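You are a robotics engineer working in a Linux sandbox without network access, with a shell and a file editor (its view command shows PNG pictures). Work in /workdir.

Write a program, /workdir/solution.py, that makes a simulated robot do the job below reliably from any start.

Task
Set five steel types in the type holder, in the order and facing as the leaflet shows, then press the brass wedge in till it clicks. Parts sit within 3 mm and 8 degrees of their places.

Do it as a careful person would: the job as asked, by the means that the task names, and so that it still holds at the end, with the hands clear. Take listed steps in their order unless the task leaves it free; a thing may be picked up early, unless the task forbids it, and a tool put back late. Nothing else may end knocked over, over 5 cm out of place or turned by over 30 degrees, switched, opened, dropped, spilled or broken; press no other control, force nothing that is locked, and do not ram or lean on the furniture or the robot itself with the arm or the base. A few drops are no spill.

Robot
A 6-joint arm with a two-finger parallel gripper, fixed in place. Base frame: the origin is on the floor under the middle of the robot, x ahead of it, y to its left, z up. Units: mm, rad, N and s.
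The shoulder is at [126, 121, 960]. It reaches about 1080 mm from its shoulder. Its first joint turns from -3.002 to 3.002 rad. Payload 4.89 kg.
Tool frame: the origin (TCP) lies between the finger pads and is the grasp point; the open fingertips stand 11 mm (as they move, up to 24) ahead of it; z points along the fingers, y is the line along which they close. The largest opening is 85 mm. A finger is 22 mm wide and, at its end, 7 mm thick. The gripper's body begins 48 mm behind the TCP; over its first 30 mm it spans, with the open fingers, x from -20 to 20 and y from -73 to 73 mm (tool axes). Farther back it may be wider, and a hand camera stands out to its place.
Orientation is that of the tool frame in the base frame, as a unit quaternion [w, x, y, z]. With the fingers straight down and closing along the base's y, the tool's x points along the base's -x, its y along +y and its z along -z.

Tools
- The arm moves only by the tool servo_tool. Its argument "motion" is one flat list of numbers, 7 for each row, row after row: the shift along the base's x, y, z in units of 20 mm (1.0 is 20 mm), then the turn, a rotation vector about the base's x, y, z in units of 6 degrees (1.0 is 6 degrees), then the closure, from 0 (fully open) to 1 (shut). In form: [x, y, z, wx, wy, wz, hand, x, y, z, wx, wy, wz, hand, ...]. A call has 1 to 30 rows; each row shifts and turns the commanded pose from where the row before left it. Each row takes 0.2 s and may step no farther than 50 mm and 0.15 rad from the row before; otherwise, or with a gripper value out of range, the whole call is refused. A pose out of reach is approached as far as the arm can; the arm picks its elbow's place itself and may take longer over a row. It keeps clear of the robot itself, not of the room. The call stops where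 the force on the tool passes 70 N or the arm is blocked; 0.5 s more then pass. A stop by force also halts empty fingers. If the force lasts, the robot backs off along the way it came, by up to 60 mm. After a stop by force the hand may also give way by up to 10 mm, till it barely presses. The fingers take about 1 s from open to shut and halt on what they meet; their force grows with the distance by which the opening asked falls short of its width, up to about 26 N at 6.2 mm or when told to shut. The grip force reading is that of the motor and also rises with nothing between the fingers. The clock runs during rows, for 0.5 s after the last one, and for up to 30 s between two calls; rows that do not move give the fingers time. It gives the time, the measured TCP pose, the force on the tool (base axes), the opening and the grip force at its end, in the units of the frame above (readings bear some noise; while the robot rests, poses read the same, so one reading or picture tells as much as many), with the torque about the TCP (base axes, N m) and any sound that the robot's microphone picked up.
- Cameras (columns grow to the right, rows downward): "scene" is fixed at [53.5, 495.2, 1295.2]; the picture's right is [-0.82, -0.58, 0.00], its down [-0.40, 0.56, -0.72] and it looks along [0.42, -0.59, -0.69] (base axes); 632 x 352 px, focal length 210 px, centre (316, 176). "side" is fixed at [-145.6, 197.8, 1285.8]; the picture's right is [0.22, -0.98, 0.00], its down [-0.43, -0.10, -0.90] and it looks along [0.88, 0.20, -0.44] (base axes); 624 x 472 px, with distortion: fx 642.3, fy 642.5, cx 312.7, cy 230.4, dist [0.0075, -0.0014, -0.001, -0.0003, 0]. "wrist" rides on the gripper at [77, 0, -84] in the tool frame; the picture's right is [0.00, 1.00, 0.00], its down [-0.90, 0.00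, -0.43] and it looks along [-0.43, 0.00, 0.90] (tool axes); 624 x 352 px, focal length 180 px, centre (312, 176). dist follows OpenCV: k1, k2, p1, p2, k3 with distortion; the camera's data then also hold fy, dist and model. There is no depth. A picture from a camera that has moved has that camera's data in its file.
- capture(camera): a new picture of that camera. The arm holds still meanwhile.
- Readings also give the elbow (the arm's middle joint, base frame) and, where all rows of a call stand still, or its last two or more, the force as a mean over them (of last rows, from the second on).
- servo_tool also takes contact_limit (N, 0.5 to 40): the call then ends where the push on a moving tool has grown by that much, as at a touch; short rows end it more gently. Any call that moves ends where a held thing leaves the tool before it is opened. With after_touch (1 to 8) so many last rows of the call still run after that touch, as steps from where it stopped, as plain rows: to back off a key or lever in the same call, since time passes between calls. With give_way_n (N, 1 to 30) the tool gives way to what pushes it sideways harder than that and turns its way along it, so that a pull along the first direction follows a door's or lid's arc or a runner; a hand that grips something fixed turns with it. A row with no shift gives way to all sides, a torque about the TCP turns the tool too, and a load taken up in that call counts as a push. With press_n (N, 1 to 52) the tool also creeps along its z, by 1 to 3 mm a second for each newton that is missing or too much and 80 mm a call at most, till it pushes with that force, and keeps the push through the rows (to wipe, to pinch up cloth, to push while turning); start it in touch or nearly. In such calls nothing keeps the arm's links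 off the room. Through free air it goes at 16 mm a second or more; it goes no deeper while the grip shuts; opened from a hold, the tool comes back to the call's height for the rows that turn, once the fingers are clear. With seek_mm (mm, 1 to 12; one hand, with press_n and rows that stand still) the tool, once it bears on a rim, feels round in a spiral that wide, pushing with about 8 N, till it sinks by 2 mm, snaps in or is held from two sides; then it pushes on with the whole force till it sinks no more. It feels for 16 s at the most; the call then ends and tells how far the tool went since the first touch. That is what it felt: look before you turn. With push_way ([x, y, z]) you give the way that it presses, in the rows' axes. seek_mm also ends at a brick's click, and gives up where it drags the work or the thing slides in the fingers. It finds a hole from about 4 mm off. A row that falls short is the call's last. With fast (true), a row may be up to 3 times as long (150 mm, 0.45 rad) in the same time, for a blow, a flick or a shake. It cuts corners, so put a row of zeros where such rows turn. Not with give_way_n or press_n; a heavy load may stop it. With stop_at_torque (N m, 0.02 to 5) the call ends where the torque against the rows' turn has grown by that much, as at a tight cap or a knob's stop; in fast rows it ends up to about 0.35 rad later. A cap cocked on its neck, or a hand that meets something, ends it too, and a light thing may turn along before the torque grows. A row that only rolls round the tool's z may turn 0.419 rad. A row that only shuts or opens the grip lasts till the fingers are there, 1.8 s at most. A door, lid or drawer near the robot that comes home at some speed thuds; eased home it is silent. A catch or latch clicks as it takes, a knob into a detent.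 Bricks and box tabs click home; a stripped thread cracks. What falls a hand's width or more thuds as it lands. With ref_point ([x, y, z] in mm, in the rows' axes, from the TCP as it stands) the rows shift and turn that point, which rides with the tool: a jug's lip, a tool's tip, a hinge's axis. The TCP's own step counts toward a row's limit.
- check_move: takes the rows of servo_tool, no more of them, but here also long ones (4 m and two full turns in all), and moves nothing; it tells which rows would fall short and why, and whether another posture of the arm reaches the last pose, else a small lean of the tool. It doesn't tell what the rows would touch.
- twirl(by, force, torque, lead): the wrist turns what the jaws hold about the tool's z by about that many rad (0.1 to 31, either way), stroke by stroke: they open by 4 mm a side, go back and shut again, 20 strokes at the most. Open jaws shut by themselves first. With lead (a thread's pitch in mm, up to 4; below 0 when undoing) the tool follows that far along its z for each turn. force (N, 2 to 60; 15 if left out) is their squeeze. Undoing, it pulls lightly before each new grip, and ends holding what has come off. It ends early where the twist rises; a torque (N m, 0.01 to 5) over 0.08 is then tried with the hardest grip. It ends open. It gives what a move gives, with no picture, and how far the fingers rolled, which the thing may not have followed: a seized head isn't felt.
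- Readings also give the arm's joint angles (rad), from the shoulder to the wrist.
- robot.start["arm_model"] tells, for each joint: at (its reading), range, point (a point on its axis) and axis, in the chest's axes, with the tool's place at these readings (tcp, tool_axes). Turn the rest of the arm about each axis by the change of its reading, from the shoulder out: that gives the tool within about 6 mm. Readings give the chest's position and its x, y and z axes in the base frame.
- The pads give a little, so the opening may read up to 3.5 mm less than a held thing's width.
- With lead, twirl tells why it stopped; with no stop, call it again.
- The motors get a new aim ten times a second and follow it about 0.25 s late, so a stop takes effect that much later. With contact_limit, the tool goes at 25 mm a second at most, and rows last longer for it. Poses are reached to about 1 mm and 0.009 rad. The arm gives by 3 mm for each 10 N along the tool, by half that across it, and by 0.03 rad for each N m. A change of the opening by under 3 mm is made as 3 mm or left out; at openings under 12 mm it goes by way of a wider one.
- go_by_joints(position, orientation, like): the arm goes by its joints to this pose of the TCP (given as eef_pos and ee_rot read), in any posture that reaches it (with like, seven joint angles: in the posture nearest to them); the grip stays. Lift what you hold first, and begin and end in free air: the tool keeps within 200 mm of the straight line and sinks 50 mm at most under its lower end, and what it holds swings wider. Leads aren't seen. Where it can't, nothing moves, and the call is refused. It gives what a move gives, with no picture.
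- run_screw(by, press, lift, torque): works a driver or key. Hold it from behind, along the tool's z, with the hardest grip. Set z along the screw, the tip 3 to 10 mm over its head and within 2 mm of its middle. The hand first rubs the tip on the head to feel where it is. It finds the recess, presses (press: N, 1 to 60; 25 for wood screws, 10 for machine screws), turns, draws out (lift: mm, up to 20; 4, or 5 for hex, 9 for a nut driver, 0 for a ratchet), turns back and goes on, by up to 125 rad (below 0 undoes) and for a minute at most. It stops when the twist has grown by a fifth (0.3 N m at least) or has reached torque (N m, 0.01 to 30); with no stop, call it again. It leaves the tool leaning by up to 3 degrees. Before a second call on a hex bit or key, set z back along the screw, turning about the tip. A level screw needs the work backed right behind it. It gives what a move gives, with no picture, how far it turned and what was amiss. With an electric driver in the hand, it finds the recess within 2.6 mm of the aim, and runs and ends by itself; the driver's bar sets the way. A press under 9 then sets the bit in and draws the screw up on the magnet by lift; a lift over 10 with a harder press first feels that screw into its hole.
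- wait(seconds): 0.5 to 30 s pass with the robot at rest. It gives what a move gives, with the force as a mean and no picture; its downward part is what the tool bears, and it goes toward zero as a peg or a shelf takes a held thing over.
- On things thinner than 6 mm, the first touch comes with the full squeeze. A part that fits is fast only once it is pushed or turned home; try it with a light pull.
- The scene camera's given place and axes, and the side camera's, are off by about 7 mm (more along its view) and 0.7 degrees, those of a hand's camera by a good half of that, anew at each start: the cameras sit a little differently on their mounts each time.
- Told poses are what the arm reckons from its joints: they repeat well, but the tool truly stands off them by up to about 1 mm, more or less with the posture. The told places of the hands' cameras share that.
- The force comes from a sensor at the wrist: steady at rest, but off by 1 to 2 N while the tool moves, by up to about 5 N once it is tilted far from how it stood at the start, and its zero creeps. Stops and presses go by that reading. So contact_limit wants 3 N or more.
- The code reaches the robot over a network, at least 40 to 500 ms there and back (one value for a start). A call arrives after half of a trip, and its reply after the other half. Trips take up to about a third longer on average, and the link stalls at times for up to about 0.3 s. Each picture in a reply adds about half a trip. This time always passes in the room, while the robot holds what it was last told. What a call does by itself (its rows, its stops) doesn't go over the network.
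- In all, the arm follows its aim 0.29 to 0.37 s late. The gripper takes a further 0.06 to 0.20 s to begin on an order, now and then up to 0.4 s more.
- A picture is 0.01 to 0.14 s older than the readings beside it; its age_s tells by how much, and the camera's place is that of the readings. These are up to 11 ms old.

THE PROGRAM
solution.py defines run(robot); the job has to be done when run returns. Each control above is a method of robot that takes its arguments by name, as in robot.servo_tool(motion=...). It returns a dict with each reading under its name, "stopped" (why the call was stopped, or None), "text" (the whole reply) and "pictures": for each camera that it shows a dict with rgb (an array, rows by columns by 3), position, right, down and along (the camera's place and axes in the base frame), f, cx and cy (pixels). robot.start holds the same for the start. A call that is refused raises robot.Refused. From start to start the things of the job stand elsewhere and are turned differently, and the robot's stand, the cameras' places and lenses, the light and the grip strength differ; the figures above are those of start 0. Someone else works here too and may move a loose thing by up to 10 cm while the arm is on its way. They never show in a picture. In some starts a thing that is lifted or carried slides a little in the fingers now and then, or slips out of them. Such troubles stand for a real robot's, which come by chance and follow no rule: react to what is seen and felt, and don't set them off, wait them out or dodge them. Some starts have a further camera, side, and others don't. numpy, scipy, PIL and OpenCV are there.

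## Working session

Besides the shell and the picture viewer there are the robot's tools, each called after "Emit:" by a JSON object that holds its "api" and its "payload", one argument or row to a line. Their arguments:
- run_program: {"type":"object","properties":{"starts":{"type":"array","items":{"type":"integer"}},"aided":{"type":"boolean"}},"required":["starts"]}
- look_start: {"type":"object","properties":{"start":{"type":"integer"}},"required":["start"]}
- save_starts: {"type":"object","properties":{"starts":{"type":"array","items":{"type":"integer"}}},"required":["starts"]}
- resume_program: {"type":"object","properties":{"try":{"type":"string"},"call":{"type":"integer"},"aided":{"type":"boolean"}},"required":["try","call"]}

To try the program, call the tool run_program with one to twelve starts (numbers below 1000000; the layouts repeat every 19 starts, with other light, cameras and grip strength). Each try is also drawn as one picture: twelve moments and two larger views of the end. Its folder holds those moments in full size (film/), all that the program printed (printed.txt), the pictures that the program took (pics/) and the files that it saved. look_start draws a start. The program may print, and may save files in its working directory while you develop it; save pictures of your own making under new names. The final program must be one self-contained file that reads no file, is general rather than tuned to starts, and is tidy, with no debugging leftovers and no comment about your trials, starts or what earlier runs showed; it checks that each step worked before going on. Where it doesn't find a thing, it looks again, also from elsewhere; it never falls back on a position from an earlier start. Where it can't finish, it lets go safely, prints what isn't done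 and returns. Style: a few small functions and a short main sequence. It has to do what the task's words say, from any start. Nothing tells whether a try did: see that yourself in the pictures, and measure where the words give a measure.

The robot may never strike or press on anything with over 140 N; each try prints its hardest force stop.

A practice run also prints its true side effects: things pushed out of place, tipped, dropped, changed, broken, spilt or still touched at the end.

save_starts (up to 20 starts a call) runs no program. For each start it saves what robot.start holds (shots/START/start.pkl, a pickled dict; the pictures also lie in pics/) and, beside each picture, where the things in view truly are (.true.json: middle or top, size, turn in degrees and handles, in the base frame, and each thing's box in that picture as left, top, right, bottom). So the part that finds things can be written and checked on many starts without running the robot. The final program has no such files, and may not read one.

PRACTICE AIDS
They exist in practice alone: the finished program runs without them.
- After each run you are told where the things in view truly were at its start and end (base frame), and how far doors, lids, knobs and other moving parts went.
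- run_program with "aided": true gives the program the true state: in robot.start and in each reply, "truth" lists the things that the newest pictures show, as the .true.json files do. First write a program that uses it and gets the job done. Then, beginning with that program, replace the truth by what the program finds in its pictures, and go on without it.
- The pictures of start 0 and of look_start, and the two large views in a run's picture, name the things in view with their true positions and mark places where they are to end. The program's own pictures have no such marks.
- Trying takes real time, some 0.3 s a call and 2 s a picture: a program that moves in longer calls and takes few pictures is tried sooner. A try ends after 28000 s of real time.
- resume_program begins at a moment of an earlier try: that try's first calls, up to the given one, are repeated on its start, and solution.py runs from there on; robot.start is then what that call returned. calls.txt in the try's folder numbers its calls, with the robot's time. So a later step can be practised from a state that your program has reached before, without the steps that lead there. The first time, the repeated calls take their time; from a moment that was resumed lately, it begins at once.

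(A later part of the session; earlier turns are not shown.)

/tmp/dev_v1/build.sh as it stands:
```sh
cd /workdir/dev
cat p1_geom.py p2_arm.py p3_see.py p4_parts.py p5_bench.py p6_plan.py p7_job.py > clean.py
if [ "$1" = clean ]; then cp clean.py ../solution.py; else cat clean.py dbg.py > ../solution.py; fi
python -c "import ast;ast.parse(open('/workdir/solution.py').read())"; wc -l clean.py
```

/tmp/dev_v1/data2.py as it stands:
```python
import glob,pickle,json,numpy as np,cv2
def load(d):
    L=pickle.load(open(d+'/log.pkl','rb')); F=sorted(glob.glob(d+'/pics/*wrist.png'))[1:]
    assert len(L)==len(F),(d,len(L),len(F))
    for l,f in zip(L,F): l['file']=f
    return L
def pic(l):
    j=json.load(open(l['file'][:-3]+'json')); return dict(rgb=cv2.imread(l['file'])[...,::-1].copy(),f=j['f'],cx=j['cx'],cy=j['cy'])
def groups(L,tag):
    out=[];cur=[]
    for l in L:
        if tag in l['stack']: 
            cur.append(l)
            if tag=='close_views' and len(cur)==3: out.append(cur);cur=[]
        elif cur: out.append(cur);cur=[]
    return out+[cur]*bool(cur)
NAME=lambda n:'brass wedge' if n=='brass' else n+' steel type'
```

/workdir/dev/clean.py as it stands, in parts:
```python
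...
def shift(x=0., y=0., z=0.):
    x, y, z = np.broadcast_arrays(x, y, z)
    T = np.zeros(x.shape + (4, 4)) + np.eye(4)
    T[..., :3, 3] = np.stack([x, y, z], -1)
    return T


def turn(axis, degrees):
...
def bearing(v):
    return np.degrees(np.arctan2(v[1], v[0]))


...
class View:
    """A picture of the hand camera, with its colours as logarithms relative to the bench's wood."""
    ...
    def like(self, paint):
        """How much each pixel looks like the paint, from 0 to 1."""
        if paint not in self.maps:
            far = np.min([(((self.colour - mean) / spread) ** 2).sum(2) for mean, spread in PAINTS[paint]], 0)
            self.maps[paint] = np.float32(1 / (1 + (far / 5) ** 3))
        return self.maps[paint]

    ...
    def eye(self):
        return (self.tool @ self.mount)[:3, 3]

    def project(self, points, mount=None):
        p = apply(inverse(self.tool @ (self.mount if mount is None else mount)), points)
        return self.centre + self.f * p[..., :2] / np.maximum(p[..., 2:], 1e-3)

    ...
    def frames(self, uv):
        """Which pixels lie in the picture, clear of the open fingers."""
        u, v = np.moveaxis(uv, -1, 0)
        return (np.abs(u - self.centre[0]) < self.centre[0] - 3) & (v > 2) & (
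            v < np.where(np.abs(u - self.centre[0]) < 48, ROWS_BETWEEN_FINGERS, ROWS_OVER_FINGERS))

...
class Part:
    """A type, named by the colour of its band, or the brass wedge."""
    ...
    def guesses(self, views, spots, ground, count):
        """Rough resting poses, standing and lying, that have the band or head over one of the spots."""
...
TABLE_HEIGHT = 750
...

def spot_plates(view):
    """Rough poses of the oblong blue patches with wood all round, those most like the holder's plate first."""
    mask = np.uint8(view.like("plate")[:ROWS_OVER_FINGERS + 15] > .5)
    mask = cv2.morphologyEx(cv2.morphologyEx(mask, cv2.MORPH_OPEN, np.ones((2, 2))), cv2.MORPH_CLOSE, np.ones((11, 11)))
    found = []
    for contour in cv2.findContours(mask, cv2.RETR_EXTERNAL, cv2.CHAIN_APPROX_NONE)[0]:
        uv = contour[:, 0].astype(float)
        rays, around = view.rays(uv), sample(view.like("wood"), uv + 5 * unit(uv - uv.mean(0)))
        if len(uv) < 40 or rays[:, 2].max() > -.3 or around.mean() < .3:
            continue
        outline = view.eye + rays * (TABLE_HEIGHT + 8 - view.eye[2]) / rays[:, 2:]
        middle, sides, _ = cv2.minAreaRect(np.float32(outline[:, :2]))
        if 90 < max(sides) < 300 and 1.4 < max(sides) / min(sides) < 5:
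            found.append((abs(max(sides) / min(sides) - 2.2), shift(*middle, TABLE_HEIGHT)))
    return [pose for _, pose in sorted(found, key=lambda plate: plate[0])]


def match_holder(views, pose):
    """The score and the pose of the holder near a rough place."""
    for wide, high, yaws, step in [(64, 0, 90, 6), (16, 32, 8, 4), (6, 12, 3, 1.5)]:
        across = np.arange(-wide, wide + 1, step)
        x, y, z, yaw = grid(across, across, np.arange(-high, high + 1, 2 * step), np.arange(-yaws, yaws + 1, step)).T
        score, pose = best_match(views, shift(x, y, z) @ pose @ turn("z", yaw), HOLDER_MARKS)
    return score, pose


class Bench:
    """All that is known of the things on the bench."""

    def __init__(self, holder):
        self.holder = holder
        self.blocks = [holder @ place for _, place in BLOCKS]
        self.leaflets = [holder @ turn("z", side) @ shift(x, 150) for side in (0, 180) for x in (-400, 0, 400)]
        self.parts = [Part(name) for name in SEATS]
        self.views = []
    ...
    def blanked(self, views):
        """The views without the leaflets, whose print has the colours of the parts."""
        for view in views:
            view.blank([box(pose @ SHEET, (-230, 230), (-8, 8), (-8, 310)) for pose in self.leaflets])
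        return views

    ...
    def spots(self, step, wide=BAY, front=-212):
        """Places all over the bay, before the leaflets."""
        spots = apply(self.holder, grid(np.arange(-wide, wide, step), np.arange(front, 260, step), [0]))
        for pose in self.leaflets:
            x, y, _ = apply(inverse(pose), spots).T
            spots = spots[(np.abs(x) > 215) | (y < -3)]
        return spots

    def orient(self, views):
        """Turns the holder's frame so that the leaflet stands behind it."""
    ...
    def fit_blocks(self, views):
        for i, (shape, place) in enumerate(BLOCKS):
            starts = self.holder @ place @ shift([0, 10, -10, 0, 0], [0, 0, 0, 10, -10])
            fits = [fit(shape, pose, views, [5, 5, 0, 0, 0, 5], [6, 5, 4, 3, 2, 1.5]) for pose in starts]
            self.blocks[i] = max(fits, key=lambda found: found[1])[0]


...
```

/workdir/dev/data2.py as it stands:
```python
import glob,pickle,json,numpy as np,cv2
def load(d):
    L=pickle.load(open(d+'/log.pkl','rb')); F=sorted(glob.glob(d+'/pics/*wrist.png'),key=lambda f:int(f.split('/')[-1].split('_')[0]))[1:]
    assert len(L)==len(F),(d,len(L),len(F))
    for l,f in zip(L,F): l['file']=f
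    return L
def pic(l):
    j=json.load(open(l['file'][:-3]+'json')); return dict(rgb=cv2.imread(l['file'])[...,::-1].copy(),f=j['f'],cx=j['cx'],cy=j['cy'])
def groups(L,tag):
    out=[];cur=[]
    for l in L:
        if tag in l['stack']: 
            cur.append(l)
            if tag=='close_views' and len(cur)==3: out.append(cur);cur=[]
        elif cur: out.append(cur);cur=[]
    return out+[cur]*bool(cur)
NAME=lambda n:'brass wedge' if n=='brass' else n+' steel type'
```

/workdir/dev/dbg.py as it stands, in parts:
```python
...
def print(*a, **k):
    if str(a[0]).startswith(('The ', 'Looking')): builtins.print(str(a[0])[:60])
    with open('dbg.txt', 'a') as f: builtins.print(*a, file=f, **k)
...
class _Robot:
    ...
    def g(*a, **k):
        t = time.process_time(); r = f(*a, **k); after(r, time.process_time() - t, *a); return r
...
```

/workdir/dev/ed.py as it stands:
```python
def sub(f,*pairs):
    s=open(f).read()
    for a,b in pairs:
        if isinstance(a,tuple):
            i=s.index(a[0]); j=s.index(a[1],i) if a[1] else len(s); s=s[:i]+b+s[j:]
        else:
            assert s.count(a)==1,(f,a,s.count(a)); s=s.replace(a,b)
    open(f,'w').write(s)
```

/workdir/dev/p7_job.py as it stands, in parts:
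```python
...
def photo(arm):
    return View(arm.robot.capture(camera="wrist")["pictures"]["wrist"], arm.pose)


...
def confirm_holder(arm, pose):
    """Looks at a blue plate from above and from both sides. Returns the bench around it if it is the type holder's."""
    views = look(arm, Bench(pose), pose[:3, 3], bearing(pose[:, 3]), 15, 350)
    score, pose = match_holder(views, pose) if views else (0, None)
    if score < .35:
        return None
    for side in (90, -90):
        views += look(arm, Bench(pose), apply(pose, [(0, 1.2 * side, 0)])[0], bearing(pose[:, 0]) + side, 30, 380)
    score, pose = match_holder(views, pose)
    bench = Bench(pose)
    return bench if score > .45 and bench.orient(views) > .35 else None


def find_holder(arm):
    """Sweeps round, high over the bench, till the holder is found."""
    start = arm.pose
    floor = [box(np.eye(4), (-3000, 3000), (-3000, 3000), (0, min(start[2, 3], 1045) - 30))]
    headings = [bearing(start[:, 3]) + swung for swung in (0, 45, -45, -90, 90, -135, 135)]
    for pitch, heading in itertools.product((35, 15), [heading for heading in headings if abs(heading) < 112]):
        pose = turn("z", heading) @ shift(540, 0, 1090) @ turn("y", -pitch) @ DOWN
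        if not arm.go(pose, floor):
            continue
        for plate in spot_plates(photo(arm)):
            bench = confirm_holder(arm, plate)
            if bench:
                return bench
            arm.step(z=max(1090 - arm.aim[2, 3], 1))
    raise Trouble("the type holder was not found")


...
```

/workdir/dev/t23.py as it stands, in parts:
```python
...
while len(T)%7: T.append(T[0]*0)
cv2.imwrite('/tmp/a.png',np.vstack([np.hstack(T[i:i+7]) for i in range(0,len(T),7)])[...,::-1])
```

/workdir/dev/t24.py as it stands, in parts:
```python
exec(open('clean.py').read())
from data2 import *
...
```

Emit:
{"api": "run_program", "payload": {
  "starts": [48,67,22,42,45,37,32,46,51,54],
  "aided": true
}}

```text
start 48: the program ran to its end; ended at 1270 s after 488 calls; force stops 0; side effects: none; picture: runs/017_start48/film.png
truly, at the start (base frame, mm): white steel type middle [488.0, -602.0, 764.0], turned -69.0 degrees; blue steel type middle [372.0, -647.0, 772.0], turned 130.0 degrees; green steel type middle [437.0, -669.0, 772.0], turned -94.0 degrees; yellow steel type middle [346.0, -803.0, 764.0], turned 39.0 degrees; red steel type middle [264.0, -748.0, 764.0], turned -130.0 degrees; brass wedge middle [546.0, -628.0, 747.0], turned -44.0 degrees; bearing roller middle [333.0, -371.0, 756.0], turned -90.0 degrees; bearing roller middle [373.0, -371.0, 756.0], turned -90.0 degrees; type block middle [423.0, -525.0, 751.0], turned -90.0 degrees; roller block middle [373.0, -350.0, 746.0], turned -90.0 degrees; purple steel type middle [447.0, -503.0, 770.0], turned -90.0 degrees; bearing roller middle [413.0, -371.0, 756.0], turned -90.0 degrees
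truly, at the end (base frame, mm): white steel type middle [403.0, -644.0, 784.0], turned -90.0 degrees; blue steel type middle [403.0, -658.0, 784.0], turned -90.0 degrees; green steel type middle [403.0, -672.0, 784.0], turned -90.0 degrees; yellow steel type middle [403.0, -686.0, 784.0], turned -90.0 degrees; red steel type middle [403.0, -700.0, 784.0], turned -90.0 degrees; brass wedge middle [403.0, -716.0, 786.0], turned 90.0 degrees; orange steel type middle [399.0, -857.0, 770.0], turned -90.0 degrees; wedge block middle [508.0, -730.0, 752.0], turned -90.0 degrees; type block middle [423.0, -835.0, 751.0], turned -90.0 degrees; type block middle [423.0, -525.0, 751.0], turned -90.0 degrees; pink steel type middle [447.0, -857.0, 770.0], turned -180.0 degrees; purple steel type middle [447.0, -503.0, 770.0], turned -90.0 degrees; bearing roller middle [333.0, -371.0, 756.0], turned -90.0 degrees; bearing roller middle [373.0, -371.0, 756.0], turned -90.0 degrees; bearing roller middle [413.0, -371.0, 756.0], turned -90.0 degrees; leaflet middle [713.0, -747.0, 873.0], turned -93.0 degrees
Looking again: the part slipped out.
Looking again: the part slipped out.
Looking again: the part slipped out.
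Looking again: the fingers missed the blue part.
The five types are set and the wedge has clicked in.

start 67: the program ran to its end; ended at 1218 s after 499 calls; force stops 0; side effects: none; picture: runs/017_start67/film.png
truly, at the start (base frame, mm): white steel type middle [488.0, -602.0, 764.0], turned -69.0 degrees; blue steel type middle [372.0, -647.0, 772.0], turned 130.0 degrees; green steel type middle [437.0, -669.0, 772.0], turned -94.0 degrees; yellow steel type middle [346.0, -803.0, 764.0], turned 39.0 degrees; red steel type middle [264.0, -748.0, 764.0], turned -130.0 degrees; brass wedge middle [546.0, -628.0, 747.0], turned -44.0 degrees
truly, at the end (base frame, mm): white steel type middle [403.0, -644.0, 784.0], turned -90.0 degrees; blue steel type middle [403.0, -658.0, 784.0], turned -90.0 degrees; green steel type middle [403.0, -672.0, 784.0], turned -90.0 degrees; yellow steel type middle [404.0, -686.0, 784.0], turned -90.0 degrees; red steel type middle [404.0, -700.0, 784.0], turned -90.0 degrees; brass wedge middle [403.0, -716.0, 786.0], turned 90.0 degrees; orange steel type middle [399.0, -857.0, 770.0], turned -90.0 degrees; wedge block middle [508.0, -730.0, 752.0], turned -90.0 degrees; type block middle [423.0, -525.0, 751.0], turned -90.0 degrees; type block middle [423.0, -835.0, 751.0], turned -90.0 degrees; purple steel type middle [447.0, -503.0, 770.0], turned -90.0 degrees; pink steel type middle [447.0, -857.0, 770.0], turned -180.0 degrees; bearing roller middle [333.0, -371.0, 756.0], turned -90.0 degrees; bearing roller middle [373.0, -371.0, 756.0], turned -90.0 degrees; bearing roller middle [413.0, -371.0, 756.0], turned -90.0 degrees; leaflet middle [713.0, -747.0, 873.0], turned -93.0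 degrees
Looking again: the part slipped out.
Looking again: the part slipped out.
Looking again: the part slipped out.
Looking again: the part slipped out.
Looking again: the part slipped out.
The five types are set and the wedge has clicked in.

start 22: the program ran to its end; ended at 995 s after 371 calls; force stops 0; side effects: none; picture: runs/017_start22/film.png
truly, at the start (base frame, mm): white steel type middle [568.0, 634.0, 764.0], turned -157.0 degrees; blue steel type middle [788.0, 647.0, 764.0], turned 177.0 degrees; green steel type middle [792.0, 405.0, 764.0], turned 85.0 degrees; yellow steel type middle [631.0, 618.0, 764.0], turned 176.0 degrees; red steel type middle [800.0, 353.0, 764.0], turned 11.0 degrees; brass wedge middle [704.0, 449.0, 750.0], turned -86.0 degrees; brass cage middle [105.0, 548.0, 749.0], turned 10.0 degrees; steel tyre middle [20.0, 503.0, 752.0], turned 0.0 degrees; flanged inner race middle [100.0, 448.0, 758.0], turned 0.0 degrees; leaflet middle [215.0, 777.0, 873.0], turned 0.0 degrees; bearing roller middle [329.0, 513.0, 756.0], turned 0.0 degrees; bearing roller middle [329.0, 473.0, 756.0], turned 0.0 degrees; bearing roller middle [329.0, 433.0, 756.0], turned 0.0 degrees; black end plate middle [335.0, 593.0, 744.0], turned 180.0 degrees; bearing roller middle [371.0, 513.0, 756.0], turned 0.0 degrees; roller block middle [350.0, 473.0, 746.0], turned 0.0 degrees
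truly, at the end (base frame, mm): white steel type middle [644.0, 503.0, 784.0], turned 0.0 degrees; blue steel type middle [658.0, 503.0, 784.0], turned 0.0 degrees; green steel type middle [672.0, 503.0, 784.0], turned 0.0 degrees; yellow steel type middle [686.0, 503.0, 784.0], turned 0.0 degrees; red steel type middle [700.0, 503.0, 784.0], turned 0.0 degrees; brass wedge middle [716.0, 503.0, 786.0], turned 180.0 degrees; orange steel type middle [857.0, 499.0, 770.0], turned 0.0 degrees; wedge block middle [730.0, 608.0, 752.0], turned 0.0 degrees; type block middle [525.0, 523.0, 751.0], turned 0.0 degrees; type block middle [835.0, 523.0, 751.0], turned 0.0 degrees; purple steel type middle [503.0, 547.0, 770.0], turned 0.0 degrees; pink steel type middle [857.0, 547.0, 770.0], turned -90.0 degrees; bearing roller middle [371.0, 433.0, 756.0], turned 0.0 degrees; bearing roller middle [371.0, 473.0, 756.0], turned 0.0 degrees; bearing roller middle [371.0, 513.0, 756.0], turned 0.0 degrees; roller block middle [350.0, 473.0, 746.0], turned 0.0 degrees
Looking again: the part slipped out.
Looking again: the part slipped out.
The five types are set and the wedge has clicked in.

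start 42: the program ran to its end; ended at 1546 s after 685 calls; force stops 0; side effects: none; picture: runs/017_start42/film.png
truly, at the start (base frame, mm): white steel type middle [581.0, 471.0, 747.0], turned -95.0 degrees; blue steel type middle [719.0, 437.0, 772.0], turned -146.0 degrees; green steel type middle [631.0, 353.0, 764.0], turned 110.0 degrees; yellow steel type middle [638.0, 548.0, 764.0], turned 149.0 degrees; red steel type middle [676.0, 293.0, 764.0], turned -14.0 degrees; brass wedge middle [594.0, 526.0, 747.0], turned -92.0 degrees; purple steel type middle [503.0, 447.0, 770.0], turned 0.0 degrees; type block middle [525.0, 423.0, 751.0], turned 0.0 degrees; bearing roller middle [371.0, 333.0, 756.0], turned 0.0 degrees; bearing roller middle [371.0, 373.0, 756.0], turned 0.0 degrees; bearing roller middle [371.0, 413.0, 756.0], turned 0.0 degrees; roller block middle [350.0, 373.0, 746.0], turned 0.0 degrees; bearing roller middle [329.0, 373.0, 756.0], turned 0.0 degrees; bearing roller middle [329.0, 413.0, 756.0], turned 0.0 degrees; wedge block middle [730.0, 508.0, 752.0], turned 0.0 degrees
truly, at the end (base frame, mm): white steel type middle [644.0, 403.0, 784.0], turned 0.0 degrees; blue steel type middle [658.0, 403.0, 784.0], turned 0.0 degrees; green steel type middle [672.0, 403.0, 784.0], turned 0.0 degrees; yellow steel type middle [686.0, 403.0, 784.0], turned 0.0 degrees; red steel type middle [700.0, 403.0, 784.0], turned 0.0 degrees; brass wedge middle [716.0, 403.0, 786.0], turned 180.0 degrees; orange steel type middle [857.0, 399.0, 770.0], turned 0.0 degrees; wedge block middle [730.0, 508.0, 752.0], turned 0.0 degrees; type block middle [525.0, 423.0, 751.0], turned 0.0 degrees; type block middle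 [835.0, 423.0, 751.0], turned 0.0 degrees; purple steel type middle [503.0, 447.0, 770.0], turned 0.0 degrees; pink steel type middle [857.0, 447.0, 770.0], turned -90.0 degrees; bearing roller middle [371.0, 333.0, 756.0], turned 0.0 degrees; bearing roller middle [371.0, 373.0, 756.0], turned 0.0 degrees; bearing roller middle [371.0, 413.0, 756.0], turned 0.0 degrees; roller block middle [350.0, 373.0, 746.0], turned 0.0 degrees
Looking again: the part slipped out.
Looking again: the part slipped out.
Looking again: the part slipped out.
Looking again: the part slipped out.
Looking again: the part slipped out.
Looking again: the part slipped out.
The five types are set and the wedge has clicked in.

start 45: the program ran to its end; ended at 673 s after 302 calls; force stops 0; side effects: none; picture: runs/017_start45/film.png
truly, at the start (base frame, mm): white steel type middle [637.0, 517.0, 747.0], turned 104.0 degrees; blue steel type middle [702.0, 380.0, 764.0], turned -160.0 degrees; green steel type middle [612.0, 588.0, 764.0], turned -156.0 degrees; yellow steel type middle [545.0, 308.0, 764.0], turned -177.0 degrees; red steel type middle [491.0, 556.0, 764.0], turned 99.0 degrees; brass wedge middle [440.0, 561.0, 747.0], turned -102.0 degrees
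truly, at the end (base frame, mm): white steel type middle [594.0, 453.0, 784.0], turned 0.0 degrees; blue steel type middle [608.0, 453.0, 784.0], turned 0.0 degrees; green steel type middle [622.0, 453.0, 784.0], turned 0.0 degrees; yellow steel type middle [636.0, 453.0, 784.0], turned 0.0 degrees; red steel type middle [650.0, 453.0, 784.0], turned 0.0 degrees; brass wedge middle [666.0, 453.0, 786.0], turned 0.0 degrees; orange steel type middle [807.0, 449.0, 770.0], turned 0.0 degrees; wedge block middle [680.0, 558.0, 752.0], turned 0.0 degrees; type block middle [475.0, 473.0, 751.0], turned 0.0 degrees; type block middle [785.0, 473.0, 751.0], turned 0.0 degrees; purple steel type middle [453.0, 497.0, 770.0], turned 0.0 degrees; pink steel type middle [807.0, 497.0, 770.0], turned -90.0 degrees; bearing roller middle [321.0, 383.0, 756.0], turned 0.0 degrees; bearing roller middle [321.0, 423.0, 756.0], turned 0.0 degrees; bearing roller middle [321.0, 463.0, 756.0], turned 0.0 degrees; leaflet middle [706.0, 745.0, 873.0], turned 3.0 degrees
The five types are set and the wedge has clicked in.

start 37: the program ran to its end; ended at 1007 s after 402 calls; force stops 0; side effects: none; picture: runs/017_start37/film.png
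truly, at the start (base frame, mm): white steel type middle [628.0, 670.0, 764.0], turned -112.0 degrees; blue steel type middle [516.0, 723.0, 764.0], turned -16.0 degrees; green steel type middle [740.0, 463.0, 764.0], turned 81.0 degrees; yellow steel type middle [907.0, 420.0, 764.0], turned 17.0 degrees; red steel type middle [439.0, 581.0, 764.0], turned 156.0 degrees; brass wedge middle [775.0, 387.0, 747.0], turned -140.0 degrees; bearing roller middle [371.0, 483.0, 756.0], turned 0.0 degrees; bearing roller middle [371.0, 523.0, 756.0], turned 0.0 degrees; bearing roller middle [329.0, 483.0, 756.0], turned 0.0 degrees; bearing roller middle [329.0, 523.0, 756.0], turned 0.0 degrees; roller block middle [350.0, 523.0, 746.0], turned 0.0 degrees; bearing roller middle [371.0, 563.0, 756.0], turned 0.0 degrees; purple steel type middle [503.0, 597.0, 770.0], turned 0.0 degrees; type block middle [525.0, 573.0, 751.0], turned 0.0 degrees; bearing roller middle [329.0, 563.0, 756.0], turned 0.0 degrees; black end plate middle [335.0, 643.0, 744.0], turned 180.0 degrees
truly, at the end (base frame, mm): white steel type middle [644.0, 553.0, 784.0], turned 0.0 degrees; blue steel type middle [658.0, 553.0, 784.0], turned 0.0 degrees; green steel type middle [672.0, 553.0, 784.0], turned 0.0 degrees; yellow steel type middle [686.0, 552.0, 784.0], turned 0.0 degrees; red steel type middle [700.0, 553.0, 784.0], turned 0.0 degrees; brass wedge middle [716.0, 553.0, 786.0], turned -180.0 degrees; orange steel type middle [857.0, 549.0, 770.0], turned 0.0 degrees; wedge block middle [730.0, 658.0, 752.0], turned 0.0 degrees; type block middle [835.0, 573.0, 751.0], turned 0.0 degrees; type block middle [525.0, 573.0, 751.0], turned 0.0 degrees; pink steel type middle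 [857.0, 597.0, 770.0], turned -90.0 degrees; purple steel type middle [503.0, 597.0, 770.0], turned 0.0 degrees; bearing roller middle [371.0, 483.0, 756.0], turned 0.0 degrees; bearing roller middle [371.0, 523.0, 756.0], turned 0.0 degrees; bearing roller middle [371.0, 563.0, 756.0], turned 0.0 degrees; leaflet middle [798.0, 847.0, 873.0], turned -13.0 degrees
Looking again: the part slipped out.
Looking again: the part slipped out.
Looking again: the fingers missed the brass part.
The five types are set and the wedge has clicked in.

start 32: the program ran to its end; ended at 708 s after 271 calls; force stops 0; side effects: none; picture: runs/017_start32/film.png
truly, at the start (base frame, mm): white steel type middle [573.0, 655.0, 764.0], turned 176.0 degrees; blue steel type middle [809.0, 682.0, 764.0], turned -21.0 degrees; green steel type middle [628.0, 651.0, 764.0], turned 158.0 degrees; yellow steel type middle [760.0, 490.0, 764.0], turned 120.0 degrees; red steel type middle [706.0, 480.0, 764.0], turned -51.0 degrees; brass wedge middle [508.0, 671.0, 747.0], turned -166.0 degrees; bearing roller middle [371.0, 483.0, 756.0], turned 0.0 degrees
truly, at the end (base frame, mm): white steel type middle [644.0, 553.0, 784.0], turned 0.0 degrees; blue steel type middle [658.0, 553.0, 784.0], turned 0.0 degrees; green steel type middle [672.0, 553.0, 784.0], turned 0.0 degrees; yellow steel type middle [686.0, 553.0, 784.0], turned 0.0 degrees; red steel type middle [700.0, 553.0, 784.0], turned 0.0 degrees; brass wedge middle [716.0, 553.0, 786.0], turned 180.0 degrees; orange steel type middle [857.0, 549.0, 770.0], turned 0.0 degrees; wedge block middle [730.0, 658.0, 752.0], turned 0.0 degrees; type block middle [835.0, 573.0, 751.0], turned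 0.0 degrees; type block middle [525.0, 573.0, 751.0], turned 0.0 degrees; pink steel type middle [857.0, 597.0, 770.0], turned -90.0 degrees; purple steel type middle [503.0, 597.0, 770.0], turned 0.0 degrees; leaflet middle [704.0, 829.0, 873.0], turned 1.0 degrees; bearing roller middle [371.0, 483.0, 756.0], turned 0.0 degrees; bearing roller middle [371.0, 523.0, 756.0], turned 0.0 degrees; bearing roller middle [371.0, 563.0, 756.0], turned 0.0 degrees
The five types are set and the wedge has clicked in.

start 46: the program ran to its end; ended at 53 s after 23 calls; force stops 0; side effects: none; picture: runs/017_start46/film.png
truly, at the start (base frame, mm): white steel type middle [802.0, 294.0, 764.0], turned -141.0 degrees; blue steel type middle [637.0, 175.0, 764.0], turned 119.0 degrees; green steel type middle [670.0, 320.0, 764.0], turned 2.0 degrees; yellow steel type middle [633.0, 399.0, 764.0], turned 157.0 degrees; red steel type middle [580.0, 196.0, 764.0], turned -156.0 degrees; brass wedge middle [691.0, 379.0, 747.0], turned 31.0 degrees; type block middle [529.0, 423.0, 751.0], turned -45.0 degrees; purple steel type middle [530.0, 455.0, 770.0], turned -45.0 degrees; bearing roller middle [356.0, 468.0, 756.0], turned -45.0 degrees; bearing roller middle [385.0, 496.0, 756.0], turned -45.0 degrees; bearing roller middle [413.0, 525.0, 756.0], turned -45.0 degrees; bearing roller middle [327.0, 498.0, 756.0], turned -45.0 degrees; roller block middle [370.0, 511.0, 746.0], turned -45.0 degrees; bearing roller middle [355.0, 526.0, 756.0], turned -45.0 degrees; bearing roller middle [383.0, 554.0, 756.0], turned -45.0 degrees; wedge block middle [734.0, 338.0, 752.0], turned -45.0 degrees
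truly, at the end (base frame, mm): white steel type middle [802.0, 294.0, 764.0], turned -141.0 degrees; blue steel type middle [637.0, 175.0, 764.0], turned 119.0 degrees; green steel type middle [670.0, 320.0, 764.0], turned 2.0 degrees; yellow steel type middle [633.0, 399.0, 764.0], turned 157.0 degrees; red steel type middle [580.0, 196.0, 764.0], turned -156.0 degrees; brass wedge middle [691.0, 379.0, 747.0], turned 31.0 degrees; spanner middle [124.0, -875.0, 1122.0], turned 123.0 degrees
The job is not done: the type holder was not found. Parts no

start 51: the program ran to its end; ended at 622 s after 269 calls; force stops 0; side effects: none; picture: runs/017_start51/film.png
truly, at the start (base frame, mm): white steel type middle [573.0, 655.0, 764.0], turned 176.0 degrees; blue steel type middle [809.0, 682.0, 764.0], turned -21.0 degrees; green steel type middle [628.0, 651.0, 764.0], turned 158.0 degrees; yellow steel type middle [760.0, 490.0, 764.0], turned 120.0 degrees; red steel type middle [706.0, 480.0, 764.0], turned -51.0 degrees; brass wedge middle [508.0, 671.0, 747.0], turned -166.0 degrees; bearing roller middle [329.0, 483.0, 756.0], turned 0.0 degrees; bearing roller middle [371.0, 483.0, 756.0], turned 0.0 degrees; bearing roller middle [329.0, 523.0, 756.0], turned 0.0 degrees; bearing roller middle [371.0, 523.0, 756.0], turned 0.0 degrees; roller block middle [350.0, 523.0, 746.0], turned 0.0 degrees; bearing roller middle [329.0, 563.0, 756.0], turned 0.0 degrees; bearing roller middle [371.0, 563.0, 756.0], turned 0.0 degrees; flanged inner race middle [100.0, 498.0, 758.0], turned 0.0 degrees
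truly, at the end (base frame, mm): white steel type middle [644.0, 553.0, 784.0], turned 0.0 degrees; blue steel type middle [658.0, 553.0, 784.0], turned 0.0 degrees; green steel type middle [672.0, 553.0, 784.0], turned 0.0 degrees; yellow steel type middle [686.0, 553.0, 784.0], turned 0.0 degrees; red steel type middle [700.0, 553.0, 784.0], turned 0.0 degrees; brass wedge middle [716.0, 553.0, 786.0], turned -180.0 degrees; orange steel type middle [857.0, 549.0, 770.0], turned 0.0 degrees; wedge block middle [730.0, 658.0, 752.0], turned 0.0 degrees; type block middle [835.0, 573.0, 751.0], turned 0.0 degrees; type block middle [525.0, 573.0, 751.0], turned 0.0 degrees; pink steel type middle [857.0, 597.0, 770.0], turned -90.0 degrees; purple steel type middle [503.0, 597.0, 770.0], turned 0.0 degrees; leaflet middle [704.0, 829.0, 873.0], turned 1.0 degrees; bearing roller middle [371.0, 483.0, 756.0], turned 0.0 degrees; bearing roller middle [371.0, 523.0, 756.0], turned 0.0 degrees; bearing roller middle [371.0, 563.0, 756.0], turned 0.0 degrees
The five types are set and the wedge has clicked in.

start 54: the program ran to its end; ended at 544 s after 223 calls; force stops 0; side effects: none; picture: runs/017_start54/film.png
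truly, at the start (base frame, mm): white steel type middle [694.0, 396.0, 764.0], turned -52.0 degrees; blue steel type middle [511.0, 598.0, 764.0], turned -102.0 degrees; green steel type middle [602.0, 583.0, 764.0], turned 64.0 degrees; yellow steel type middle [740.0, 625.0, 764.0], turned 39.0 degrees; red steel type middle [523.0, 354.0, 764.0], turned 134.0 degrees; brass wedge middle [640.0, 367.0, 747.0], turned 74.0 degrees; bearing roller middle [279.0, 433.0, 756.0], turned 0.0 degrees; bearing roller middle [321.0, 433.0, 756.0], turned 0.0 degrees; bearing roller middle [279.0, 473.0, 756.0], turned 0.0 degrees; bearing roller middle [321.0, 473.0, 756.0], turned 0.0 degrees; bearing roller middle [279.0, 513.0, 756.0], turned 0.0 degrees; bearing roller middle [321.0, 513.0, 756.0], turned 0.0 degrees; roller block middle [300.0, 473.0, 746.0], turned 0.0 degrees; purple steel type middle [453.0, 547.0, 770.0], turned 0.0 degrees; black end plate middle [285.0, 593.0, 744.0], turned 180.0 degrees; type block middle [475.0, 523.0, 751.0], turned 0.0 degrees
truly, at the end (base frame, mm): white steel type middle [594.0, 503.0, 784.0], turned 0.0 degrees; blue steel type middle [608.0, 503.0, 784.0], turned 0.0 degrees; green steel type middle [622.0, 503.0, 784.0], turned 0.0 degrees; yellow steel type middle [636.0, 503.0, 784.0], turned 0.0 degrees; red steel type middle [650.0, 503.0, 784.0], turned 0.0 degrees; brass wedge middle [666.0, 503.0, 786.0], turned 180.0 degrees; orange steel type middle [807.0, 499.0, 770.0], turned 0.0 degrees; wedge block middle [680.0, 608.0, 752.0], turned 0.0 degrees; type block middle [785.0, 523.0, 751.0], turned 0.0 degrees; type block middle [475.0, 523.0, 751.0], turned 0.0 degrees; pink steel type middle [807.0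, 547.0, 770.0], turned -90.0 degrees; purple steel type middle [453.0, 547.0, 770.0], turned 0.0 degrees; leaflet middle [725.0, 755.0, 873.0], turned 0.0 degrees; bearing roller middle [321.0, 433.0, 756.0], turned 0.0 degrees; bearing roller middle [321.0, 473.0, 756.0], turned 0.0 degrees; bearing roller middle [321.0, 513.0, 756.0], turned 0.0 degrees
The five types are set and the wedge has clicked in.
```

```bash
cd /workdir/dev; sh ../rep.sh 017; cat > t18.py <<'E'
exec(open('clean.py').read())
from data2 import *
import sys
np.set_printoptions(precision=2,suppress=True)
L=load(sys.argv[1]); tiles=[]
for l in L[:12]:
    p=pic(l); v=View(p,l['tool'])
    P=spot_plates(v)
    print(l['n'],l['stack'][-1:],l['tool'][:3,3].round(),[T[:2,3].round() for T in P])
    im=p['rgb'].copy(); cv2.putText(im,str(l['n']),(5,30),0,1,(255,0,0),2)
    tiles.append(cv2.resize(im,None,fx=.6,fy=.6))
while len(tiles)%4: tiles.append(tiles[0]*0)
cv2.imwrite('/tmp/a.png',np.vstack([np.hstack(tiles[i:i+4]) for i in range(0,len(tiles),4)])[...,::-1])
E
python t18.py ../runs/017_start46
```

```text
start22 10 moves: part slipped out. | part slipped out. | OK | END t 994.6 pics 106 cpu 91 
start32 8 moves:  go True [-0.2 -1.2 -0. 0.3 -0.1 0.2] [ 32. 27. 103. 130. 90. 31.] | OK | END t 708.1 pics 70 cpu 54 
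start37 11 moves:  sink 4.3 [-1.3 -0.6 8.4] |  in hand err [ 1.1 0.6 -4.9] tilt 2 yaw 0.0 w 14.0 pic 35 | part slipped out. | part slipped out. | fingers missed the brass part | OK | END t 1006.8 pics 122 cpu 84 
start42 17 moves: part slipped out. | part slipped out. | part slipped out. | part slipped out. | found white e184.2 blue e1.6 green e1.6 yellow e1.7 red e1.6 brass e1.3 |  inspect False white e184.2 score 0.05 [-35.3 -0.4 49. ] pic 96 |  inspect False white e210.8 score 0.07 yaw err 40 [ 0.2 -13.3 44. ] pic 99 |  inspect False white e260.1 score 0.07 yaw err 36 [48.6 -0.9 44. ] pic 102 | found white e186.4 blue e1.5 green e1.6 yellow e1.6 red e1.6 brass e1.3 |  inspect False white e186.4 score 0.04 [-32.9 -0.4 49. ] pic 117 |  inspect False white e216.2 score 0.08 yaw err 40 [ 6. -13.5 44. ] pic 120 |  inspect False white e260.2 score 0.08 yaw err 35 [48.7 -0.6 44. ] pic 123 |  sink 4.4 [-1.3 0. 9. ] |  in hand err [ 0.4 0.5 -5.8] tilt 0 yaw 0.0 w 14.0 pic 143 | part slipped out. |  go True [ 1.3 -0. 0.3 -0.2 0.3 -0.3] [ 27. 47. 68. 115. 90. 120.] | part slipped out. | OK | END t 1546.0 pics 223 cpu 218 
start45 9 moves: OK | END t 673.2 pics 76 cpu 58 
start46 0 moves:  go False [246. -4.9 -0.6 -0. 0.1 26.7] [-131. -7. 119. 144. 75. -22.] |  go False [119.7 -16.1 -0.1 -0. -0. 12.4] [-127. -0. 103. 116. 84. -22.] | The job is not done: the type holder was | END t 53.2 pics 9 cpu 1 
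start48 14 moves: part slipped out. | part slipped out. | part slipped out. | fingers missed the blue part. |  sink 3.8 [ 0.3 -0.9 8.4] |  in hand err [-0.2 0.4 -3.8] tilt 3 yaw -90.0 w 14.0 pic 113 | OK | END t 1269.8 pics 145 cpu 143 
start51 8 moves: OK | END t 622.0 pics 70 cpu 54 
start54 6 moves: OK | END t 543.5 pics 60 cpu 48 
start67 13 moves:  go False [ 0.7 -7.1 -3.6 3.5 5.4 8.2] [-110. -10. 122. 143. 74. -24.] | part slipped out. |  in hand err [ 0. -0.5 -3.8] tilt 0 yaw 0.0 w 14.0 pic 40 | part slipped out. | part slipped out. | part slipped out. | part slipped out. | OK | END t 1218.0 pics 156 cpu 144 
1 ['find_holder'] [ 465.  275. 1090.] [array([305., 602.])]
2 ['look'] [ 317.  626. 1024.] []
3 ['find_holder'] [ 134.  523. 1090.] []
4 ['find_holder'] [ 523. -133. 1090.] []
5 ['find_holder'] [ 275. -464. 1090.] []
6 ['find_holder'] [ 465.  275. 1090.] []
7 ['find_holder'] [ 134.  523. 1090.] []
8 ['find_holder'] [ 524. -134. 1089.] []
9 ['find_holder'] [ 275. -464. 1090.] []
```

View /tmp/a.png

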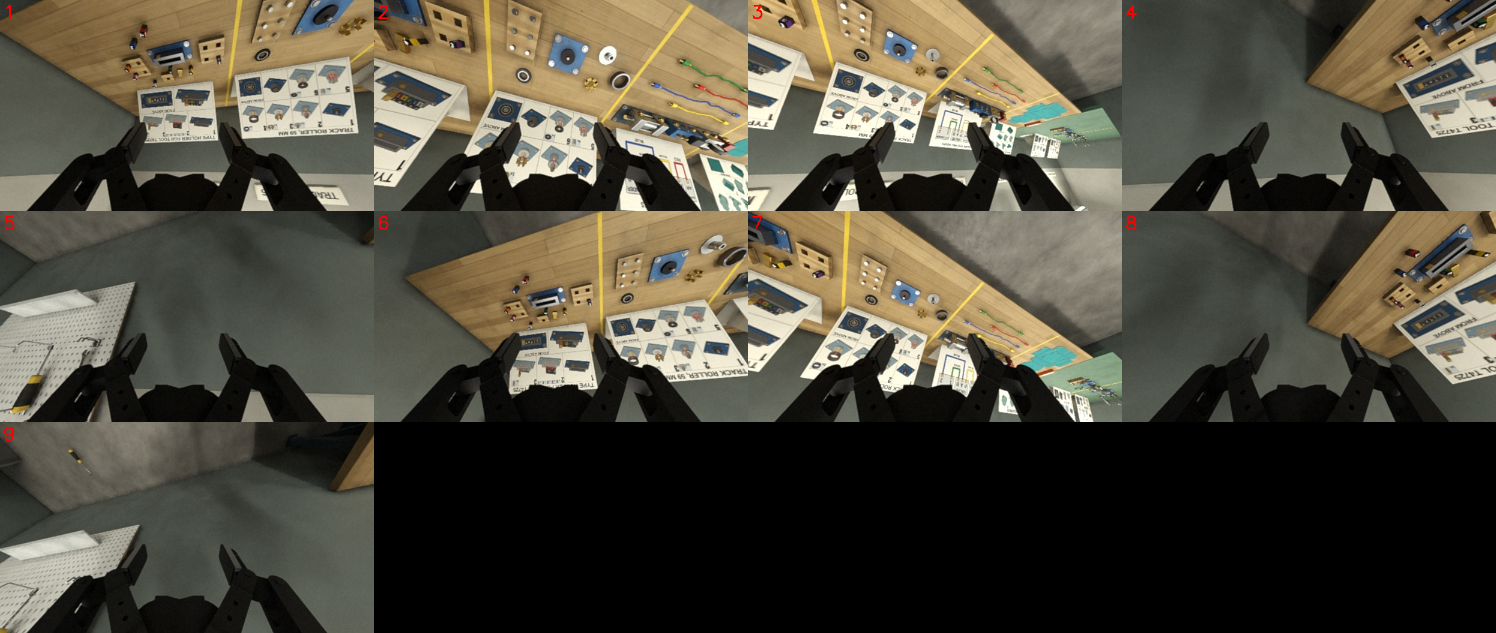

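```bash
cd /workdir/dev; python - <<'E'
from ed import sub
sub('p5_bench.py',(('def spot_plates','def match_holder'),''),
('''class Bench:''','''def spot_holders(view):
    """Rough poses of the blue patches in a view that look like the holder, the likeliest first."""
    blue = cv2.morphologyEx(np.uint8(view.like("plate") * view.usable > .5), cv2.MORPH_CLOSE, np.ones((7, 7)))
    _, _, stats, middles = cv2.connectedComponentsWithStats(blue)
    rays = view.rays(middles[1:][stats[1:, cv2.CC_STAT_AREA] > 25])
    rays = rays[rays[:, 2] < -.4]
    places = view.eye + rays * (TABLE_HEIGHT - view.eye[2]) / rays[:, 2:]
    found = []
    for score, pose in sorted((match_holder([view], shift(*place)) for place in places), key=lambda match: -match[0]):
        if score > .3 and all(np.linalg.norm((pose - other)[:3, 3]) > 100 for other in found):
            found.append(pose)
    return found


class Bench:'''))
sub('p7_job.py',('spot_plates(photo(arm))','spot_holders(photo(arm))'))
E
sh build.sh
cat > t19.py <<'E'
exec(open('clean.py').read().replace('found.append(pose)','found.append(pose); S.append(score)').replace('score > .3 and all','score > .2 and all'))
from data2 import *
import sys,glob,time
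np.set_printoptions(precision=0,suppress=True)
for d in sorted(glob.glob('../runs/01[2-7]_start*')):
    try: L=load(d)
    except Exception as e: print(d,'x'); continue
    H=L[-1]['holder']; H=H if H is not None else {'10':shift(403,-680,740)@turn('z',-90),'29':shift(403,-680,740)@turn('z',-90),'46':shift(624,299,740)@turn('z',-45),'13':shift(680,553,740)}[d[-2:]]; h=H[:3,3]
    out=d[8:]+': '; t=time.time(); C=[]
    err=lambda T: f"{np.linalg.norm(T[:2,3]-h[:2]):.0f},{T[2,3]-740:.0f}" if T is not None and np.linalg.norm(T[:2,3]-h[:2])<100 else 'X'
    for i,l in enumerate(L[:14]):
        if l['stack'][-1]=='find_holder':
            S=[]; P=spot_holders(View(pic(l),l['tool'])); out+=' ['+' '.join(f'{s:.2f}({err(T)})' for s,T in zip(S,P))+']'
    print(out[:250].replace('0.','.'),round(time.time()-t,1))
E
python t19.py
```

```text
1190 clean.py
012_start0:  [.28(15,-12)] [.37(4,-20) .21(X) .21(X)] 0.2
012_start1:  [.39(6,-14)] [.34(13,-17) .27(X) .21(X)] 0.4
012_start11:  [.44(4,7) .22(X) .21(X)] 0.1
012_start2:  [.37(10,-9) .21(X)] 0.2
012_start3:  [.34(7,-20) .21(X) .20(X)] 0.2
012_start4:  [.35(11,-17) .21(X)] 0.2
012_start6:  [.34(58,-7)] 0.1
012_start7:  [.39(8,-14) .27(X) .24(X) .21(X)] 0.2
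012_start9:  [.41(4,-12) .25(X) .22(X)] 0.2
013_start10:  [.37(7,-23) .20(X)] [.32(6,-7) .28(X) .25(X) .23(X)] 0.4
013_start12:  [.37(10,-15) .20(X)] 0.2
013_start13:  [.39(X) .25(X) .22(X) .20(X)] 0.2
013_start14:  [.30(19,-31) .22(X)] 0.2
013_start15:  [.37(9,-18)] 0.2
013_start16:  [.38(17,-23)] 0.2
013_start17:  [.35(12,-1) .21(X) .20(X)] 0.2
013_start18:  [.37(6,-18) .24(X)] 0.2
013_start8:  [.35(X) .33(3,-17) .24(X)] [.33(X) .20(X)] [.49(2,-6)] 0.6
014_start1:  [.38(4,-23)] [.34(6,-9) .26(X) .24(X) .21(X)] 0.4
014_start12:  [.37(9,-20)] 0.2
014_start13:  [.40(X) .25(X) .22(X)] [.37(15,-20) .21(X)] 0.4
014_start7:  [.40(6,-11) .28(X) .20(X)] 0.2
../runs/015_start13 x
016_start10:  [.38(7,-26)] [.32(7,-7) .26(X) .25(X) .22(X)] [.33(X)] [.22(X)] [.36(8,-26)] [.39(15,-6) .23(X) .22(X)] [.30(X)] [.32(X) .28(X)] 1.3
016_start18:  [.37(2,-12) .23(X) .20(X)] 0.2
016_start20:  [.39(8,-31) .21(X)] [.37(3,-14) .25(X) .23(X) .22(X)] 0.4
016_start23:  [.35(8,-6) .23(X) .23(X) .20(X)] 0.2
016_start26:  [.40(7,2) .24(X)] [.37(8,-28) .23(X) .20(X)] 0.3
016_start29:  [.34(12,-1) .27(X) .25(X) .25(X) .23(X)] [.33(X) .24(X)] [.39(9,-25) .22(X)] [.24(X)] [.28(X)] [.39(15,5) .22(X) .21(X) .21(X)] [.30(X)] [.36(14,-34) .22(X)] 1.3
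016_start3:  [.35(11,-23) .21(X) .20(X)] 0.2
016_start4:  [.35(10,-20) .21(X)] 0.2
017_start22:  [.39(20,2) .28(X) .22(X) .21(X) .20(X)] 0.3
017_start32:  [.36(9,-12) .22(X) .21(X)] 0.1
017_start37:  [.39(10,-20)] 0.1
017_start42:  [.35(9,-20) .21(X)] 0.2
017_start45:  [.43(7,7) .20(X)] [.37(5,-15) .21(X) .20(X) .20(X)] 0.3
017_start46:  [.42(6,-6) .20(X)] [.29(X) .24(X)] [] [] [.41(6,1) .24(X)] [.24(X)] [.48(5,-9)] [] 1.0
017_start48:  [.39(8,-20) .22(X)] 0.2
017_start51:  [.37(13,-20) .20(X) .20(X)] 0.2
017_start54:  [.36(3,-17) .21(X) .20(X)] 0.2
017_start67:  [.37(9,-9) .26(X) .22(X)] [.30(X)] [.38(X) .29(X)] [.40(7,-11)] 0.5
```

```bash
cd /workdir/dev; python - <<'E'
from ed import sub
sub('p5_bench.py',('found.append(pose)','found.append(shift(z=TABLE_HEIGHT - pose[2, 3]) @ pose)'))
sub('p7_job.py',('bearing(pose[:, 3]), 15, 350)','bearing(pose[:, 3]), 15, 380)'))
E
sh build.sh; grep -v "sink" ../runs/017_start42/dbg.txt | cut -c1-150 | sed -n 4,48p
```

```text
1190 clean.py
  inspect True blue e1.5 score 0.16 yaw err -0 [38.9 34.  32. ] pic 19
  plan blue seat=False cost -2.3 w14 tilt 0/0 tip [  0. -12. -15.] goal [-115. -115.   24.] cpu 2
  in hand err [ 0.1 -0.8 -1. ] tilt 1 yaw 0.0 w 14.0 pic 21
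  inspect True white e1.7 score 0.33  [-99.7  68.5   7. ] pic 24
  plan white seat=False cost -0.9 w14 tilt 0/0 tip [ 4.  0. 12.] goal [-195. -105.    7.] cpu 1
  in hand err [ 3.   0.5 -1.5] tilt 90 yaw 70.0 w 14.0 pic 26
  inspect True white e1.8 score 0.35  [-194.2 -104.6    7. ] pic 29
  plan white seat=False cost 2.0 w14 tilt 40/50 tip [-2.7  0.   3.2] goal [-195. -105.   24.] cpu 1
  REPLY 219.6 stopped in row 6: the held thing left the tool; the commande {}
Looking again: the part slipped out.
  found white e2.0 blue e1.5 green e1.6 yellow e1.7 red e1.7 brass e1.3
  inspect True white e2.1 score 0.33  [-167.7 -116.3    7. ] pic 45
  plan white seat=False cost -2.7 w14 tilt 0/0 tip [ 4.  0. -0.] goal [  85. -125.    7.] cpu 2
  in hand err [ 1.5 -0.1 -1.3] tilt 90 yaw -90.0 w 14.0 pic 47
  inspect True white e2.1 score 0.32  [  85.4 -124.6    7. ] pic 50
  plan white seat=False cost 0.1 w14 tilt 20/70 tip [ 1.   0.  -0.2] goal [  85. -125.   24.] cpu 1
  REPLY 356.4 stopped in row 5: the held thing left the tool; the commande {}
Looking again: the part slipped out.
  found white e1.7 blue e1.5 green e1.6 yellow e1.6 red e1.6 brass e1.4
  inspect True white e1.7 score 0.35  [  84.8 -119.9    7. ] pic 66
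  plan white seat=False cost -2.7 w14 tilt 0/0 tip [ 4.  0. -0.] goal [-195. -105.    7.] cpu 2
  REPLY 457.5 stopped in row 11: the held thing left the tool; the command {}
Looking again: the part slipped out.
  found white e2.2 blue e1.5 green e1.6 yellow e1.6 red e1.7 brass e1.3
  inspect True white e1.7 score 0.35  [-199.4 -104.6    7. ] pic 81
  plan white seat=False cost 1.5 w14 tilt 40/50 tip [-2.3  0.  -8.9] goal [-195. -125.   24.] cpu 1
  REPLY 559.3 stopped in row 30: the held thing left the tool; the command {}
Looking again: the part slipped out.
  found white e184.2 blue e1.6 green e1.6 yellow e1.7 red e1.6 brass e1.3
  inspect False white e184.2 score 0.05  [-35.3  -0.4  49. ] pic 96
  inspect False white e210.8 score 0.07 yaw err 40 [  0.2 -13.3  44. ] pic 99
  inspect False white e260.1 score 0.07 yaw err 36 [48.6 -0.9 44. ] pic 102
  found white e186.4 blue e1.5 green e1.6 yellow e1.6 red e1.6 brass e1.3
  inspect False white e186.4 score 0.04  [-32.9  -0.4  49. ] pic 117
  inspect False white e216.2 score 0.08 yaw err 40 [  6.  -13.5  44. ] pic 120
  inspect False white e260.2 score 0.08 yaw err 35 [48.7 -0.6 44. ] pic 123
  found white e1.8 blue e1.5 green e1.6 yellow e1.6 red e1.7 brass e1.4
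  inspect True white e1.8 score 0.38  [-197.2  -76.     7. ] pic 138
  plan white seat=False cost 1.6 w14 tilt 20/70 tip [ 1.   0.  -0.2] goal [  85. -125.   24.] cpu 1
  in hand err [ 1.7  0.  -1. ] tilt 0 yaw 120.0 w 14.0 pic 139
  inspect True white e1.6 score 0.24 yaw err 1 [  84.4 -123.2   24. ] pic 142
  plan white seat=True cost -2.4 w14 tilt 0/0 tip [-0.  0.  3.] goal [-36.   0.  44.] cpu 2
  in hand err [ 0.4  0.5 -5.8] tilt 0 yaw 0.0 w 14.0 pic 143
  inspect True blue e1.5 score 0.24 yaw err -0 [-114. -115.   24.] pic 148
  plan blue seat=True cost -0.7 w14 tilt 0/0 tip [9. 0. 3.] goal [-22.   0.  44.] cpu 2
```

```bash
cd /workdir/dev; cat > t13.py <<'E'
exec(open('clean.py').read())
from data2 import *
import sys
np.set_printoptions(precision=1,suppress=True)
L=load(sys.argv[1]); name=sys.argv[2]; G=groups(L,'overview'); g=G[int(sys.argv[3])]; View.mount=L[-1]['mount']; t=g[-1]['truth'][NAME(name)]; c=np.array(t['centre']); print(t)
b=Bench(L[-1]['holder']); V=[View(pic(l),l['tool']) for l in G[0]]; b.orient(V); b.fit_blocks(V)
tiles=[]; V=b.blanked([View(pic(l),l['tool']) for l in g])
for l,v in zip(g,V):
    p=pic(l); uv=v.project([c])[0]
    if not v.frames(uv[None])[0]: continue
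    M=np.float32([[3,0,75-3*uv[0]],[0,3,75-3*uv[1]]])
    a=cv2.warpAffine(p['rgb'],M,(150,150),flags=cv2.INTER_CUBIC); m=cv2.warpAffine(np.uint8(255*v.like(name)*v.usable),M,(150,150)); s=cv2.warpAffine(np.uint8(255*v.like('steel')*v.usable),M,(150,150))
    tiles.append(np.vstack([a,np.dstack([m]*3),np.dstack([s]*3)]))
cv2.imwrite('/tmp/a.png',np.hstack(tiles[:10])[...,::-1]); print(len(tiles))
p=Part(name); print(c-b.holder[:3,3],[ (P[:3,3]-b.holder[:3,3]).round() for P in p.guesses(V,b.spots(4),b.ground,5)])
E
python t13.py ../runs/017_start42 white 4
```

```text
{'name': 'white steel type', 'centre': [483.0, 326.0, 747.0], 'size': [14.0, 14.0, 48.0], 'yaw': 51.0, 'tilt': 90, 'foot_top_z': [740.0, 754.0]}
7
[-197.1  -77.     5.5] [array([-35.,  -8.,  44.]), array([-47., -12.,  44.]), array([45., -0., 44.]), array([37., 12., 44.]), array([ 1., -8., 44.]), array([-42.,  -4.,  27.]), array([-41.,   2.,  27.]), array([-41.,   0.,  27.]), array([-39.,   2.,  27.]), array([-33.,   0.,  49.])]
```

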